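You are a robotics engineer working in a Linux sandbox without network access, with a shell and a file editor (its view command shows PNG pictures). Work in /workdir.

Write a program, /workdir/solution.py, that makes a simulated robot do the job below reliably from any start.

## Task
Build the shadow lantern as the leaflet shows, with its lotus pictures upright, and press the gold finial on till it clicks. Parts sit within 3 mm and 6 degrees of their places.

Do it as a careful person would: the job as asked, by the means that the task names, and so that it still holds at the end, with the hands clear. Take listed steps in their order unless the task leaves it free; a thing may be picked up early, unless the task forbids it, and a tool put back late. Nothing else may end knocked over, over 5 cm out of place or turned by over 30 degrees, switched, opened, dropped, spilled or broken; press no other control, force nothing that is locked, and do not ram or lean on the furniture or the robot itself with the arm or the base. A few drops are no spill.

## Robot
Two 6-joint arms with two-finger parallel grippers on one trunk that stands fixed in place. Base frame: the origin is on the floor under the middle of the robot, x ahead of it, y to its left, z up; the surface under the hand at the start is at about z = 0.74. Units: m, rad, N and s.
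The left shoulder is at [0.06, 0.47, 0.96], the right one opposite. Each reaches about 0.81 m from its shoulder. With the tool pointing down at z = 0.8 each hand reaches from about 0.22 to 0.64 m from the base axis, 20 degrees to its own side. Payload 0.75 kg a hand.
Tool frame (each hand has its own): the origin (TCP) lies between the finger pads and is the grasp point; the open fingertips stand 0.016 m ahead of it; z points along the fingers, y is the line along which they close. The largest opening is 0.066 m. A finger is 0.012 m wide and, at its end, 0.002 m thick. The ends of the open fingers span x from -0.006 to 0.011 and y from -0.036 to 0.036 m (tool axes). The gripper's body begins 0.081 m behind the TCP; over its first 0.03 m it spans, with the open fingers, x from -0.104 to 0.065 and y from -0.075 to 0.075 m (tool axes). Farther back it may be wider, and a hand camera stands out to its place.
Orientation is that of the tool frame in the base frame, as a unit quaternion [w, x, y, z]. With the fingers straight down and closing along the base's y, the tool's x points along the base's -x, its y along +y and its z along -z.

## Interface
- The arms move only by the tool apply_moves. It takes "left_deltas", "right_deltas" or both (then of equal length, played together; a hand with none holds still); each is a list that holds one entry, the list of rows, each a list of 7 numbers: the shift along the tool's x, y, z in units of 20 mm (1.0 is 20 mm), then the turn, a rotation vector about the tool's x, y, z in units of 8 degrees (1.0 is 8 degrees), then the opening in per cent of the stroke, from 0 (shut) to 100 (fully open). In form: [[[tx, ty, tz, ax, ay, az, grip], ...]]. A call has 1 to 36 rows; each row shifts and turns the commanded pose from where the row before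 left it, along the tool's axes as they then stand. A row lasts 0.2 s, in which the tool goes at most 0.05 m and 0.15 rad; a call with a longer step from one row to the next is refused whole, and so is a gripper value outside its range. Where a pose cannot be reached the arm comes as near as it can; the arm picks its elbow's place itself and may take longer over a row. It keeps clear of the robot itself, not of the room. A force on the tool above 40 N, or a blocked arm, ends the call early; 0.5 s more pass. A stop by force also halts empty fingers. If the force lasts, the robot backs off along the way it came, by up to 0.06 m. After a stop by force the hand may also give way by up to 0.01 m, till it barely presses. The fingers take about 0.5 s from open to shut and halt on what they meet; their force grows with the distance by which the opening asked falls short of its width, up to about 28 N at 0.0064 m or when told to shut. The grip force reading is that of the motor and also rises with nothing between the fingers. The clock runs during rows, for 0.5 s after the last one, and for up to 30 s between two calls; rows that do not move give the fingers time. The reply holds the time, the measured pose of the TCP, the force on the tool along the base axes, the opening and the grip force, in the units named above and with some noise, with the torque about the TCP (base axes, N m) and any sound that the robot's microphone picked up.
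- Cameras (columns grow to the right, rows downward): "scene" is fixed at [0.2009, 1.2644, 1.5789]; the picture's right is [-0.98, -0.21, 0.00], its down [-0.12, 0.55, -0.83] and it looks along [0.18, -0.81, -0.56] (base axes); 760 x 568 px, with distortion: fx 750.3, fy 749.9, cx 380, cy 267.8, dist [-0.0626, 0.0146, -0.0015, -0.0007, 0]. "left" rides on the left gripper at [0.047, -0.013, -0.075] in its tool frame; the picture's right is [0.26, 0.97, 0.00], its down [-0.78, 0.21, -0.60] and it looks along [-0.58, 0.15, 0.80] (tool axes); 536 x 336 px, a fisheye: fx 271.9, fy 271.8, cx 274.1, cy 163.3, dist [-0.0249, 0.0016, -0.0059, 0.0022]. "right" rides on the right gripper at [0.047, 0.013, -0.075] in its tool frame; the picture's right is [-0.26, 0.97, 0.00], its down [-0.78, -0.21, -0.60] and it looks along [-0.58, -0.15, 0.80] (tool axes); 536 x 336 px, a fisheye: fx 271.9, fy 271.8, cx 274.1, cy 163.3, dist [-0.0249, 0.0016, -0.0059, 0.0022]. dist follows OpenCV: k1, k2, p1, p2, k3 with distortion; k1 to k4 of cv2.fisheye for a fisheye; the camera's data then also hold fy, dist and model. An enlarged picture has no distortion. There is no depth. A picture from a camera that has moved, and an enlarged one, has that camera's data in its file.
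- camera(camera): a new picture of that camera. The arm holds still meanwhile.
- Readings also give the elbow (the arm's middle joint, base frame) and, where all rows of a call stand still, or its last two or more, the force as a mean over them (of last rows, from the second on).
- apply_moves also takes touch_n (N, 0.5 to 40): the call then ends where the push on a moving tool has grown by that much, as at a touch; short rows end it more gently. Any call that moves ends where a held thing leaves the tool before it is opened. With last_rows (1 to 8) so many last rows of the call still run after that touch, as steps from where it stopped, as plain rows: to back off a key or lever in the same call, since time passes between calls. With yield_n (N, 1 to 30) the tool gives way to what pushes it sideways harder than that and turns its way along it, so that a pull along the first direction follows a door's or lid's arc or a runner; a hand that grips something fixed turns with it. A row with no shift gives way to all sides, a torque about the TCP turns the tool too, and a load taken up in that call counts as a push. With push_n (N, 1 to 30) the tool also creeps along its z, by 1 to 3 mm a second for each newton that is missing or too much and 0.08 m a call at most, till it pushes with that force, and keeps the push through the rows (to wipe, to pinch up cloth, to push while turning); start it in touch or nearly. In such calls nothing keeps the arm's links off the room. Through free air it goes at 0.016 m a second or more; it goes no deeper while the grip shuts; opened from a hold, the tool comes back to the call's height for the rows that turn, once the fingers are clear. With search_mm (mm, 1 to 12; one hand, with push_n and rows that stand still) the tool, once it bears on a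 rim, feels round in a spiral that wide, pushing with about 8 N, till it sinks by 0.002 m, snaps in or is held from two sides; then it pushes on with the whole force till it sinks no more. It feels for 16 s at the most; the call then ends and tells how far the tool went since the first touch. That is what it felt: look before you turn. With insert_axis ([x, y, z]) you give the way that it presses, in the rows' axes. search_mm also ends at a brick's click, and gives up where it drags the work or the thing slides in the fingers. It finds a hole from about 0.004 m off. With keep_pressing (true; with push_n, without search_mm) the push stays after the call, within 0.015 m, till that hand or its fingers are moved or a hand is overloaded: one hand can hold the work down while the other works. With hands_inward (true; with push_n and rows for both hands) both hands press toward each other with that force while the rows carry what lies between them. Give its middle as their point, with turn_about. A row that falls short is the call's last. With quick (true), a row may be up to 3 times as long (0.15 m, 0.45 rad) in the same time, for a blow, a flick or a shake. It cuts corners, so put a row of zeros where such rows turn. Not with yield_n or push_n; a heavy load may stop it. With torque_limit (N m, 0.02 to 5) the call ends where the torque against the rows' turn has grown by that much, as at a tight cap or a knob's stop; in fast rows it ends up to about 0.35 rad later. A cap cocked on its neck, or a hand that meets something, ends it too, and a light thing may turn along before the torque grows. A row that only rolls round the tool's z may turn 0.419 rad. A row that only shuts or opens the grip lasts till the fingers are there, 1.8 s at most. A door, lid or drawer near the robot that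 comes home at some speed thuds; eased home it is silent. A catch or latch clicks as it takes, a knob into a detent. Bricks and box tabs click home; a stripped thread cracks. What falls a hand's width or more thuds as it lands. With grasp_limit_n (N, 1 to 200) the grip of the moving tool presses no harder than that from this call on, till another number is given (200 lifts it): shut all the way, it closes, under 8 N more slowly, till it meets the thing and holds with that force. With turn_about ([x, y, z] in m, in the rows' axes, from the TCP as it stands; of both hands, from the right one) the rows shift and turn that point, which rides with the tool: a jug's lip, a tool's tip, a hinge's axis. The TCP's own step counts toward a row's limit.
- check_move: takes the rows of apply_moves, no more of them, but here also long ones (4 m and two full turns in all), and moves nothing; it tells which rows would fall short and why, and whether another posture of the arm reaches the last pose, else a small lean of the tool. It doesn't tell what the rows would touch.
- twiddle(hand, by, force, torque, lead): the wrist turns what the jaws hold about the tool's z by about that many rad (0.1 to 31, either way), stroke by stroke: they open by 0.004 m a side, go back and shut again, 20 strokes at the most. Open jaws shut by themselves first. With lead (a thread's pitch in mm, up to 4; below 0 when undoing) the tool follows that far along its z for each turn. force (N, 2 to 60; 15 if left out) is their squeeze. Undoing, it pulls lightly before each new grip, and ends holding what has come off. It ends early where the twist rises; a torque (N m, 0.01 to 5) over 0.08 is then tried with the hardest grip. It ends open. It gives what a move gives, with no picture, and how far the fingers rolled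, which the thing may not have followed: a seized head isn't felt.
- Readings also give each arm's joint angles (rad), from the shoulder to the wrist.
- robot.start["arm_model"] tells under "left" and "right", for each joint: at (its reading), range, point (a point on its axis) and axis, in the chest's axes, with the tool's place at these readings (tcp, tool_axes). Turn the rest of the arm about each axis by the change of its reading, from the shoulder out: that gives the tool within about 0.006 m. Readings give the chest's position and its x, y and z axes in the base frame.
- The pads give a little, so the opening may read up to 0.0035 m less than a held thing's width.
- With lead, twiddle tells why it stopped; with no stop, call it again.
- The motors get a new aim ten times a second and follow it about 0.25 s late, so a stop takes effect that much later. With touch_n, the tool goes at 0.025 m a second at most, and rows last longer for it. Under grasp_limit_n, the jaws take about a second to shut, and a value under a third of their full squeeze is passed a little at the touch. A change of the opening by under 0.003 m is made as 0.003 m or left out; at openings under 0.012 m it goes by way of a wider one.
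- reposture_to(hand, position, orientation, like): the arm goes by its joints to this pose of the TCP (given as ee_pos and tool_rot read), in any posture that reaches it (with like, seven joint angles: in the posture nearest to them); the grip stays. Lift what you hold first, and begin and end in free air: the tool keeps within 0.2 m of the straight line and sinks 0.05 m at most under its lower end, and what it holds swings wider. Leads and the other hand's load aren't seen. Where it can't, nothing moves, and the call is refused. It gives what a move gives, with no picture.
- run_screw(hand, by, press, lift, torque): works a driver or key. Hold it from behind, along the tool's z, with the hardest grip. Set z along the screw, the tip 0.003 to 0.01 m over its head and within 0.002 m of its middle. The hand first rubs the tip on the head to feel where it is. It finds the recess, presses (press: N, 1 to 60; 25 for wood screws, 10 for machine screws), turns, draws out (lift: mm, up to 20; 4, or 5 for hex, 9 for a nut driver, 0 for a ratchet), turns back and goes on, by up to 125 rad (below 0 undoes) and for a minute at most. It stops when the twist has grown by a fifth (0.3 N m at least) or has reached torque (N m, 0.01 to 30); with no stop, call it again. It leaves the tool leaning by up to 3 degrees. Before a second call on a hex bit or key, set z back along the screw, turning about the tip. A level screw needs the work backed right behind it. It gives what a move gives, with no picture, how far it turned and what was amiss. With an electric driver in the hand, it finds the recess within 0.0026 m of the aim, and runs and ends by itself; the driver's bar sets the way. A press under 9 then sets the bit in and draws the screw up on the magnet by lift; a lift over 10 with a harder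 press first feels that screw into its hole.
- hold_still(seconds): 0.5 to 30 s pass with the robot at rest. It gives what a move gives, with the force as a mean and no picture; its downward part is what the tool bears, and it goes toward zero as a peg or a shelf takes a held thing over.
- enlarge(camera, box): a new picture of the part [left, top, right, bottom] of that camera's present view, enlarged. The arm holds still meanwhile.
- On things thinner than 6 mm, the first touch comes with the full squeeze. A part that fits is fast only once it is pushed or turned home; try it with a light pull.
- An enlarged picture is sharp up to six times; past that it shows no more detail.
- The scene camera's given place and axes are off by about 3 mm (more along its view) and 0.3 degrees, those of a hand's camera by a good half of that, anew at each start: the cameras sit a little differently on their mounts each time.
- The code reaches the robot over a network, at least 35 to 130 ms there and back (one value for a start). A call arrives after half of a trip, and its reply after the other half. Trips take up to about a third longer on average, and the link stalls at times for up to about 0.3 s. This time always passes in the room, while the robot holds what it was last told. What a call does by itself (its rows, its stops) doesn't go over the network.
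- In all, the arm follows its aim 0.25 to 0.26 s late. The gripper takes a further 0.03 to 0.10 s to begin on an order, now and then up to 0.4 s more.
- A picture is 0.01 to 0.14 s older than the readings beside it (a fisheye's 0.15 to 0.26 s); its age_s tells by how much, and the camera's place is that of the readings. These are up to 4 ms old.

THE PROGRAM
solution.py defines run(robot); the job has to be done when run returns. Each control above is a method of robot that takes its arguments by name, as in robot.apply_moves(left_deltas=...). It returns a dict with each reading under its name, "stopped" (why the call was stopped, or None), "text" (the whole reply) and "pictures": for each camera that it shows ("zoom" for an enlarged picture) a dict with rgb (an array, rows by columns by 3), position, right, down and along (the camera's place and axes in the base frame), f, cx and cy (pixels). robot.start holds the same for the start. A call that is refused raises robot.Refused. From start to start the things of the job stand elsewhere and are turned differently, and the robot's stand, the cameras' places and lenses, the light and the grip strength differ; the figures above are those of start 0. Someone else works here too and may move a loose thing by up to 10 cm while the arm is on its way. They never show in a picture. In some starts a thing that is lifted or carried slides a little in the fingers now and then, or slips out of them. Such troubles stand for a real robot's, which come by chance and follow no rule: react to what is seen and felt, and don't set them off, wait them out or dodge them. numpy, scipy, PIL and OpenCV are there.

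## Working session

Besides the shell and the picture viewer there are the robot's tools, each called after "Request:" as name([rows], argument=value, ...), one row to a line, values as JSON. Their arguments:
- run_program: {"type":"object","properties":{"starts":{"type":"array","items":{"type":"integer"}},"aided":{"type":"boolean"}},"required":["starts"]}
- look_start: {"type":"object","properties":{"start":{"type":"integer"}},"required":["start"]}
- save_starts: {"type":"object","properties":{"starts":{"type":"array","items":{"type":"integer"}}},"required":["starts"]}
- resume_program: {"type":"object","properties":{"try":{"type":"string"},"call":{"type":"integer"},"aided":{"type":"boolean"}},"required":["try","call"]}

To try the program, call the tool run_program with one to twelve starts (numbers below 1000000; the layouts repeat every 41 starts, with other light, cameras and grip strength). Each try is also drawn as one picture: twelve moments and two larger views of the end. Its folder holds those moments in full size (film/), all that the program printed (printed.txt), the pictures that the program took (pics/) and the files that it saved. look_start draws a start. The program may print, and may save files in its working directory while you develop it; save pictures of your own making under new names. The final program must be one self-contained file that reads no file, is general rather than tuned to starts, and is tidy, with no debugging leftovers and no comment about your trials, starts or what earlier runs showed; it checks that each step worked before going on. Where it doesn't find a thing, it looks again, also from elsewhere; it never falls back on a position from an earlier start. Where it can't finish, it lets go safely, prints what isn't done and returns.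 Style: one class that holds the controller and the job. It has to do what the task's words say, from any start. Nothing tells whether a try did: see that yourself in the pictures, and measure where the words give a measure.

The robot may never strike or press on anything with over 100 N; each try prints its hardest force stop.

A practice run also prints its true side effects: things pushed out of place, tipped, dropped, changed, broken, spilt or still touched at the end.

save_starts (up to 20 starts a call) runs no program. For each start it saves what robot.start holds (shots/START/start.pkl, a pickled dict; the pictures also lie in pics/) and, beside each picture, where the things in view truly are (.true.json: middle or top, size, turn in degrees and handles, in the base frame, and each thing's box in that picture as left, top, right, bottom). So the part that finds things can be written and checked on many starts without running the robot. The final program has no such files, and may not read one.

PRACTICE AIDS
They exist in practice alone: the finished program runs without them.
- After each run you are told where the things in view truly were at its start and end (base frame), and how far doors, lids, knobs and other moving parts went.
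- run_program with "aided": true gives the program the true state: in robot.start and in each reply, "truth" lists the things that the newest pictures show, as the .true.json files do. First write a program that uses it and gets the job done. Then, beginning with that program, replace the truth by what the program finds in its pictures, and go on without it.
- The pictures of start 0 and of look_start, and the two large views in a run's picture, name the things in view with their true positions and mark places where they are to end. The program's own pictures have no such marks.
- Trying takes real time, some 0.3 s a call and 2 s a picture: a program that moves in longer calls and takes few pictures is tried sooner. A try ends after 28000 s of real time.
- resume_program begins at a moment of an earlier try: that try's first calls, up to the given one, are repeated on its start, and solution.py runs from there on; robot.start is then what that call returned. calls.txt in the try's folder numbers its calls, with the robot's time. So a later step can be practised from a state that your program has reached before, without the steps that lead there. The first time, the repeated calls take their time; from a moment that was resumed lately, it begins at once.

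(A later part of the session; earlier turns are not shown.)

Request:
run_program(starts=[0,2,4], aided=true)

```text
start 0: the program ran to its end; ended at 2754 s after 1358 calls; force stops 0; side effects: den panel1 is still touched; picture: runs/023_start0/film.png
truly, at the start (base frame, m): lantern base middle [0.442, 0.119, 0.799], turned -97.0 degrees; lantern post middle [0.492, 0.477, 0.827], turned -92.0 degrees; lantern post middle [0.489, 0.417, 0.827], turned -92.0 degrees; lantern post middle [0.487, 0.357, 0.827], turned -92.0 degrees; lantern post middle [0.484, 0.297, 0.827], turned -92.0 degrees; lantern roof middle [0.329, 0.502, 0.776], turned -149.0 degrees; lotus panel middle [0.44, -0.057, 0.809], turned -89.0 degrees; lotus panel middle [0.443, -0.189, 0.809], turned -89.0 degrees; lotus panel middle [0.51, -0.055, 0.809], turned -89.0 degrees; lotus panel middle [0.513, -0.187, 0.809], turned -89.0 degrees; battery tea light middle [0.278, 0.11, 0.764], turned 93.0 degrees; battery tea light middle [0.279, -0.158, 0.773], turned -43.0 degrees; shadow drum middle [0.288, -0.009, 0.778], turned 61.0 degrees; lantern finial middle [0.566, 0.513, 0.751], turned 2.0 degrees; lantern panel board middle [0.398, -0.124, 0.753], turned -89.0 degrees; lantern post board middle [0.383, 0.392, 0.753], turned -92.0 degrees
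truly, at the end (base frame, m): lantern base middle [0.442, 0.12, 0.799], turned -97.0 degrees; lantern post middle [0.503, 0.168, 0.825], turned -97.0 degrees; lantern post middle [0.49, 0.059, 0.825], turned 173.0 degrees; lantern post middle [0.381, 0.071, 0.825], turned -97.0 degrees; lantern post middle [0.394, 0.181, 0.825], turned -97.0 degrees; lantern roof middle [0.329, 0.502, 0.776], turned -149.0 degrees; lotus panel middle [0.44, -0.057, 0.809], turned -89.0 degrees; lotus panel middle [0.499, 0.112, 0.963], turned -98.0 degrees; lotus panel middle [0.51, -0.056, 0.809], turned -89.0 degrees; lotus panel middle [0.512, -0.188, 0.809], turned -89.0 degrees; battery tea light middle [0.445, 0.146, 0.772], turned -106.0 degrees; battery tea light middle [0.44, 0.093, 0.772], turned -136.0 degrees; shadow drum middle [0.442, 0.12, 0.834], turned 83.0 degrees; lantern finial middle [0.566, 0.513, 0.751], turned 2.0 degrees; lantern panel board middle [0.398, -0.124, 0.753], turned -89.0 degrees; shadow lantern leaflet middle [0.717, 0.133, 0.873], turned -105.0 degrees
Trying again, since the drum 1 was not seen clearly.
Trying again, since the post 2 does not go into its place.
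Trying again, since the post 3 does not go into its place.
Trying again, since the panel 3 does not go into its place.
Trying again, since the panel 3 does not go into its place.
Trying again, since the panel 3 does not go into its place.
Trying again, since the panel 3 does not go into its place.
Trying again, since the panel 3 was not seen clearly.
Trying again, since the panel 3 was not seen clearly.
Trying again, since the panel 3 was not seen clearly.
Trying again, since the panel 3 was not seen clearly.
Trying again, since the panel 3 was not seen clearly.
Trying again, since the panel 3 was not seen clearly.
Trying again, since the panel 3 was not seen clearly.
Trying again, since the panel 3 does not go into its place.
Trying again, since the panel 3 does not go into its place.
~~~~~~~~~~~~^^^^^^
  File "/workdir/dev/hooks.py", line 25, in g
    try: r=f(self,*a,**k)
           ~^^^^^^^^^^^^^
  File "/workdir/dev/lantern.py", line 1414, in install
    raise LookupError(f"the {part.name} could not be put in its place")
LookupError: the panel 3 could not be put in its place

start 2: the program ran to its end; ended at 2167 s after 1010 calls; force stops 0; side effects: none; picture: runs/023_start2/film.png
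truly, at the start (base frame, m): lantern base middle [0.447, 0.051, 0.799], turned -93.0 degrees; lantern post middle [0.499, 0.44, 0.827], turned -97.0 degrees; lantern post middle [0.491, 0.381, 0.827], turned -97.0 degrees; lantern post middle [0.484, 0.321, 0.827], turned -97.0 degrees; lantern post middle [0.476, 0.262, 0.827], turned -97.0 degrees; lantern roof middle [0.357, 0.494, 0.776], turned -96.0 degrees; lotus panel middle [0.428, -0.116, 0.809], turned -89.0 degrees; lotus panel middle [0.431, -0.248, 0.809], turned -89.0 degrees; lotus panel middle [0.498, -0.114, 0.809], turned -89.0 degrees; lotus panel middle [0.501, -0.246, 0.809], turned -89.0 degrees; battery tea light middle [0.36, -0.231, 0.773], turned 122.0 degrees; battery tea light middle [0.317, -0.007, 0.764], turned -158.0 degrees; shadow drum middle [0.669, -0.227, 0.768], turned -172.0 degrees; lantern finial middle [0.345, 0.241, 0.761], turned -50.0 degrees; lantern panel board middle [0.386, -0.183, 0.753], turned -89.0 degrees; lantern post board middle [0.383, 0.364, 0.753], turned -97.0 degrees
truly, at the end (base frame, m): lantern base middle [0.447, 0.05, 0.799], turned -93.0 degrees; lantern post middle [0.499, -0.007, 0.825], turned -3.0 degrees; lantern post middle [0.505, 0.102, 0.825], turned -93.0 degrees; lantern post middle [0.389, -0.002, 0.825], turned 178.0 degrees; lantern post middle [0.395, 0.108, 0.825], turned -94.0 degrees; lantern roof middle [0.357, 0.494, 0.776], turned -96.0 degrees; lotus panel middle [0.428, -0.116, 0.809], turned -89.0 degrees; lotus panel middle [0.503, 0.048, 0.827], turned -93.0 degrees; lotus panel middle [0.498, -0.114, 0.809], turned -89.0 degrees; lotus panel middle [0.501, -0.246, 0.809], turned -89.0 degrees; battery tea light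 middle [0.445, 0.023, 0.772], turned -142.0 degrees; battery tea light middle [0.448, 0.077, 0.772], turned -170.0 degrees; shadow drum middle [0.447, 0.051, 0.834], turned -134.0 degrees; lantern finial middle [0.345, 0.241, 0.761], turned -50.0 degrees; lantern panel board middle [0.386, -0.183, 0.753], turned -89.0 degrees; lantern post board middle [0.383, 0.364, 0.753], turned -97.0 degrees
Trying again, since the post 3 was not seen clearly.
Trying again, since the post 3 was not seen clearly.
Trying again, since the post 4 does not go into its place.
Trying again, since the post 4 does not go into its place.
Trying again, since the panel 3 has been moved.
tock()
    ~~~~~~~~~~~~~~~^^
  File "/workdir/dev/hooks.py", line 25, in g
    try: r=f(self,*a,**k)
           ~^^^^^^^^^^^^^
  File "/workdir/dev/lantern.py", line 1100, in take_stock
    raise LookupError("not everything was found on the table")
LookupError: not everything was found on the table

start 4: the program ran to its end; ended at 3016 s after 1472 calls; force stops 0; side effects: den panel0 is still touched; picture: runs/023_start4/film.png
truly, at the start (base frame, m): lantern base middle [0.465, 0.015, 0.799], turned -97.0 degrees; lantern post middle [0.491, 0.364, 0.827], turned -92.0 degrees; lantern post middle [0.49, 0.304, 0.827], turned -92.0 degrees; lantern post middle [0.488, 0.244, 0.827], turned -92.0 degrees; lantern post middle [0.486, 0.184, 0.827], turned -92.0 degrees; lantern roof middle [0.321, 0.276, 0.776], turned -109.0 degrees; lotus panel middle [0.43, -0.245, 0.809], turned -85.0 degrees; lotus panel middle [0.442, -0.377, 0.809], turned -85.0 degrees; lotus panel middle [0.5, -0.239, 0.809], turned -85.0 degrees; lotus panel middle [0.512, -0.371, 0.809], turned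 -85.0 degrees; battery tea light middle [0.283, -0.476, 0.764], turned 34.0 degrees; battery tea light middle [0.353, -0.334, 0.773], turned -31.0 degrees; shadow drum middle [0.281, -0.052, 0.768], turned -177.0 degrees; lantern finial middle [0.444, 0.216, 0.761], turned -126.0 degrees; lantern panel board middle [0.393, -0.315, 0.753], turned -85.0 degrees; lantern post board middle [0.384, 0.277, 0.753], turned -92.0 degrees
truly, at the end (base frame, m): lantern base middle [0.461, 0.007, 0.799], turned -97.0 degrees; lantern post middle [0.522, 0.055, 0.825], turned -7.0 degrees; lantern post middle [0.508, -0.054, 0.825], turned -9.0 degrees; lantern post middle [0.4, -0.04, 0.825], turned -97.0 degrees; lantern post middle [0.413, 0.069, 0.825], turned -97.0 degrees; lantern roof middle [0.321, 0.276, 0.776], turned -109.0 degrees; lotus panel middle [0.407, -0.038, 0.996], turned 176.0 degrees; lotus panel middle [0.515, 0.001, 0.827], turned -97.0 degrees; lotus panel middle [0.5, -0.239, 0.809], turned -85.0 degrees; lotus panel middle [0.512, -0.371, 0.809], turned -85.0 degrees; battery tea light middle [0.457, -0.019, 0.772], turned -64.0 degrees; battery tea light middle [0.465, 0.034, 0.772], turned 131.0 degrees; shadow drum middle [0.461, 0.007, 0.834], turned -169.0 degrees; lantern finial middle [0.443, 0.216, 0.761], turned -126.0 degrees; shadow lantern leaflet middle [0.689, -0.014, 0.873], turned -84.0 degrees; lantern panel board middle [0.393, -0.315, 0.753], turned -85.0 degrees
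Trying again, since the post 1 does not go into its place.
Trying again, since the panel 3 does not go into its place.
Trying again, since the panel 1 does not go into its place.
Trying again, since the panel 1 does not go into its place.
Trying again, since the panel 1 does not go into its place.
Trying again, since the panel 1 does not go into its place.
Trying again, since the panel 1 does not go into its place.
Trying again, since the panel 1 does not go into its place.
Trying again, since the panel 1 was not seen clearly.
Trying again, since the panel 1 was not seen clearly.
Trying again, since the panel 1 was not seen clearly.
Trying again, since the panel 1 does not go into its place.
Trying again, since the panel 1 was not seen clearly.
Trying again, since the panel 1 was not seen clearly.
Trying again, since the panel 1 was not seen clearly.
Trying again, since the panel 1 was not seen clearly.
~~~~~~~~~~~~^^^^^^
  File "/workdir/dev/hooks.py", line 25, in g
    try: r=f(self,*a,**k)
           ~^^^^^^^^^^^^^
  File "/workdir/dev/lantern.py", line 1414, in install
    raise LookupError(f"the {part.name} could not be put in its place")
LookupError: the panel 1 could not be put in its place
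```

```bash
cd /workdir; f=runs/023_start0/log.txt; tail -1 $f; grep -v -E "follow|enlarge|vantage|route|adjust" $f | sed -n '22,110p' | cut -c1-190
```

```text
 2919 #1358 END {'calls': 1358, 'views': 278, 'robot_s': 2819.866198539734} cpu 103
   58 #33   locate [v13] [trial] -> 0.984  
   61 #34  CHECKPOINT 
   61 #34  calibrate -> None TRUE [([0.442, 0.119, 0.799], -97.0)] cpu 6.4
   61 #34  > take_stock
   61 #34   > overview
   97 #66   overview -> list20  cpu 1.4
   97 #66    locate list5 [leaflet] -> 0.755  
   97 #66    locate list5 [leaflet] -> 0.799  
   97 #66   find_leaflet list20 -> True [703.8 138.1 741.9] ax[ 0.2 -0.1] 
   98 #66    locate list8 list5 -> 0.188  cpu 1.3
  100 #66    locate list8 list5 -> 0.69  cpu 1.3
  100 #66    locate [v24,v27,v30] list5 -> 0.0921  
  101 #66   find_board list20 post -> True  cpu 3.4
  103 #66    locate list8 list5 -> 0.68  cpu 1.4
  104 #66    locate [v24,v27,v30] list5 -> 0.0424  cpu 0.5
  104 #66   find_board list20 panel -> True  cpu 2.4
  113 #70    locate [v34,v35] [roof 1] -> 0.995  
  113 #70   examine left roof 1 -> True [331.7 503.5 748.2] ax[ 0.2 -0.5] mine-true [ 2.8  1.3 -1.3] tilt 0 
  121 #75    locate [v36,v37] [drum 1] -> 0.628  
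  121 #75   examine right drum 1 -> True [291.1 -10.5 750.3] ax[-0.7 -0.1] mine-true [ 2.8 -1.5  0.3] tilt 0 
  131 #80    locate [v38,v39] [tea light 1] -> 0.884  
  131 #80   examine left tea light 1 -> True [280.7 108.4 740.8] ax[0.5 0.2] mine-true [ 2.9 -1.5  0.3] tilt 0 
  141 #85    locate [v40,v41] [tea light 2] -> 0.974  
  141 #85   examine right tea light 2 -> True [ 282.5 -160.2  750.6] ax[-0.1  0. ] mine-true [ 3.5 -2.1  1.1] tilt 0 
  150 #90    locate [v42,v43] [finial 1] -> 0.784  
  150 #90   examine left finial 1 -> True [569.6 496.2 747.8] ax[-1.1 57.3] mine-true [ 3.3  0.2 -2.8] tilt 90 cpu 0.7
  150 #90  CHECKPOINT 
  150 #90  take_stock -> None  cpu 10.4
  150 #90  > install tea light
  150 #90   > pick tea light 2 tea light
  160 #95     locate [v44,v45] [tea light 2] -> 0.964  
  160 #95    examine right tea light 2 -> True [ 282.5 -160.2  750.4] ax[-0.1 -0.1] mine-true [ 3.4 -2.3  0.9] tilt 0 
  161 #95    plan tea light 2 tea light -> rec cost 2.3 right tea light tool z [0.19, 0.46, -0.87] 
  168 #100    locate [v46] [tea light 2] -> 0.999  
  168 #100   still_there right tea light 2 -> True  
  173 #104   settle right T[ 284.4 -161.4  785.4] -> None miss [-0.  -0.4  0.4] 
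  175 #106   grip right tea light 2 -> None w 28.5 [15.7 -0.3 31.6] ax[-28.9  -0.2] 
  178 #108  plan tea light 2 tea light -> rec cost 1.8 right tea light tool z [0.2, 0.47, -0.86] 
  178 #108  > place right rec
  190 #113    locate [v47,v48] [tea light 2] -> 0.892  
  190 #113     agree tea light 2 0.88 ['v47', 'v48']
  190 #113     agree base 0.92 ['v47', 'v48']
  190 #113   sight_load right tea light -> None inhand [15.7  0.5 32. ] ax[-28.3  -0.7] rel [-2.3 -1.5 43.7] ax[0.9 0.4] base [444.3 117.7 740. ]  yaw -97.06 mine-true [ 2.9 -2.1 -0.3] tilt 
  199 #118   settle right T[440.2  88.9 808. ] -> None miss [-0.5  0.2  0.9] 
  209 #123    locate [v49,v50,v51] [tea light 2] -> 0.624  
  209 #123     agree tea light 2 0.65 ['v49', 'v50', 'v51']
  209 #123     agree base 0.98 ['v49', 'v50', 'v51']
  209 #123   sight_load right tea light -> None inhand [16.1  0.2 31.5] ax[-29.5   0.2] rel [ 0.9  0.1 24.9] ax[-1.7 -0.7] base [444.5 117.7 740. ]  yaw -97.00 mine-true [ 3.  -1.3 -0.1] til
  220 #129   settle right T[440.6  88.5 807.8] -> None miss [-0.2  1.1  0.5] 
  221 #130   lower right T[440.6  88.5 782.8] -> False  
  235 #137   settle right T[440.6  88.5 807.8] -> None miss [ 0.   1.4 -0.6] 
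  250 #142    locate [v52,v53,v54] [tea light 2] -> 0.565  
  250 #142     agree tea light 2 0.58 ['v52', 'v53', 'v54']
  250 #142     agree base 0.94 ['v52', 'v53', 'v54']
  250 #142   sight_load right tea light -> None inhand [16.1  0.4 31.7] ax[-30.1  -0. ] rel [ 0.3 -0.1 21.5] ax[-0.6  0.5] base [444.9 118.4 740. ]  yaw -97.12 mine-true [ 2.6 -1.4 -0.5] til
  263 #148   settle right T[440.7  88.7 808. ] -> None miss [0.2 0.7 0.5] 
  265 #150   lower right T[440.7  88.7 783. ] -> True  
  266 #151   release right -> None w 46.5  
  270 #155    agree tea light 2 0.86 ['v55', 'v56']
  270 #155  check_seat tea light 2 tea light -> [0.862,[0.55, -0.28, 0.65, 22.62, -2.83, 3.99]] True mine-true [ 1.5 -1.4 -1. ] tilt 0 
  270 #155 CHECKPOINT 
  270 #155 install -> None  cpu 5.8
  270 #155 > install tea light
  270 #155  > pick tea light 1 tea light
  280 #160    locate [v57,v58] [tea light 1] -> 0.813  
  280 #160   examine left tea light 1 -> True [280.6 108.7 741.6] ax[0.  0.6] mine-true [ 2.6 -1.1  1.1] tilt 0 
  280 #160   plan tea light 1 tea light -> rec cost 1.1 left tea light tool z [-0.16, -0.21, -0.97] 
  286 #164    locate [v59] [tea light 1] -> 0.788  
  286 #164   still_there left tea light 1 -> True  
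  294 #170   settle left T[283.  104.1 775.3] -> None miss [ 0.   0.7 -0.9] 
  296 #172   grip left tea light 1 -> None w 28.3 [-3.9 -0.2 33.1] ax[15.   0.1] 
  299 #174  plan tea light 1 tea light -> rec cost 1.2 left tea light tool z [0.03, -0.26, -0.96] 
  299 #174  > place left rec
  313 #179    locate [v60,v61] [tea light 1] -> 0.893  
  313 #179     agree tea light 1 0.90 ['v60', 'v61']
  313 #179     agree base 0.86 ['v60', 'v61']
  313 #179   sight_load left tea light -> None inhand [-3.4  0.1 33.4] ax[14.8 -0.5] rel [-0.3  1.9 42.1] ax[-0.5  0.6] base [445.  118.2 740. ]  yaw -97.14 mine-true [ 3.5 -1.8  0.1] tilt 1
  324 #185   settle left T[447.4 150.2 805.7] -> None miss [-0.4 -0.1 -1.1] 
  334 #190    locate [v62,v63,v64] [tea light 1] -> 0.635  
  334 #190     agree tea light 1 0.57 ['v62', 'v63', 'v64']
  334 #190     agree base 0.90 ['v62', 'v63', 'v64']
  334 #190   sight_load left tea light -> None inhand [-3.2 -0.3 32.8] ax[15.2 -0.3] rel [ 0.1 -0.5 23.5] ax[0.4 0.2] base [444.6 117.8 740. ]  yaw -96.90 mine-true [ 3.5 -2.6  0.5] tilt 0 c
  346 #196   settle left T[446.7 150.1 805. ] -> None miss [-0.7  0.7  0.1] 
  349 #198   lower left T[446.7 150.1 780. ] -> True  
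  350 #199   release left -> None w 46.2  
  353 #203    agree tea light 1 0.87 ['v65', 'v66']
  353 #203  check_seat tea light 1 tea light -> [0.866,[0.12, -0.39, 0.51, -1.96, -19.57, 1.72]] True mine-true [ 2.9 -1.4 -1. ] tilt 0 
  353 #203 CHECKPOINT 
  353 #203 install -> None  cpu 2.7
```

```bash
cd /workdir && wc -l src/*.py dev/*.py && cat mk.sh && cat solution.py
```

```text
   327 src/a_geometry.py
   185 src/b_vision.py
   160 src/c_kinds.py
   271 src/d_motion.py
   157 src/e_survey.py
   122 src/f_plan.py
   221 src/g_job.py
    29 dev/dims.py
   140 dev/h.py
   142 dev/hooks.py
    64 dev/kin.py
  1443 dev/lantern.py
   133 dev/vis.py
  3394 total
#!/bin/sh
cd /workdir; cat src/*.py > dev/lantern.py; python3 -c "import sys,time; sys.path.insert(0,'dev'); t=time.time(); import lantern; print('ok',round(time.time()-t,2),len(open('dev/lantern.py').readlines()))"
import sys; sys.path.insert(0,'/workdir/dev')
import hooks
def run(robot): hooks.run(robot)
```

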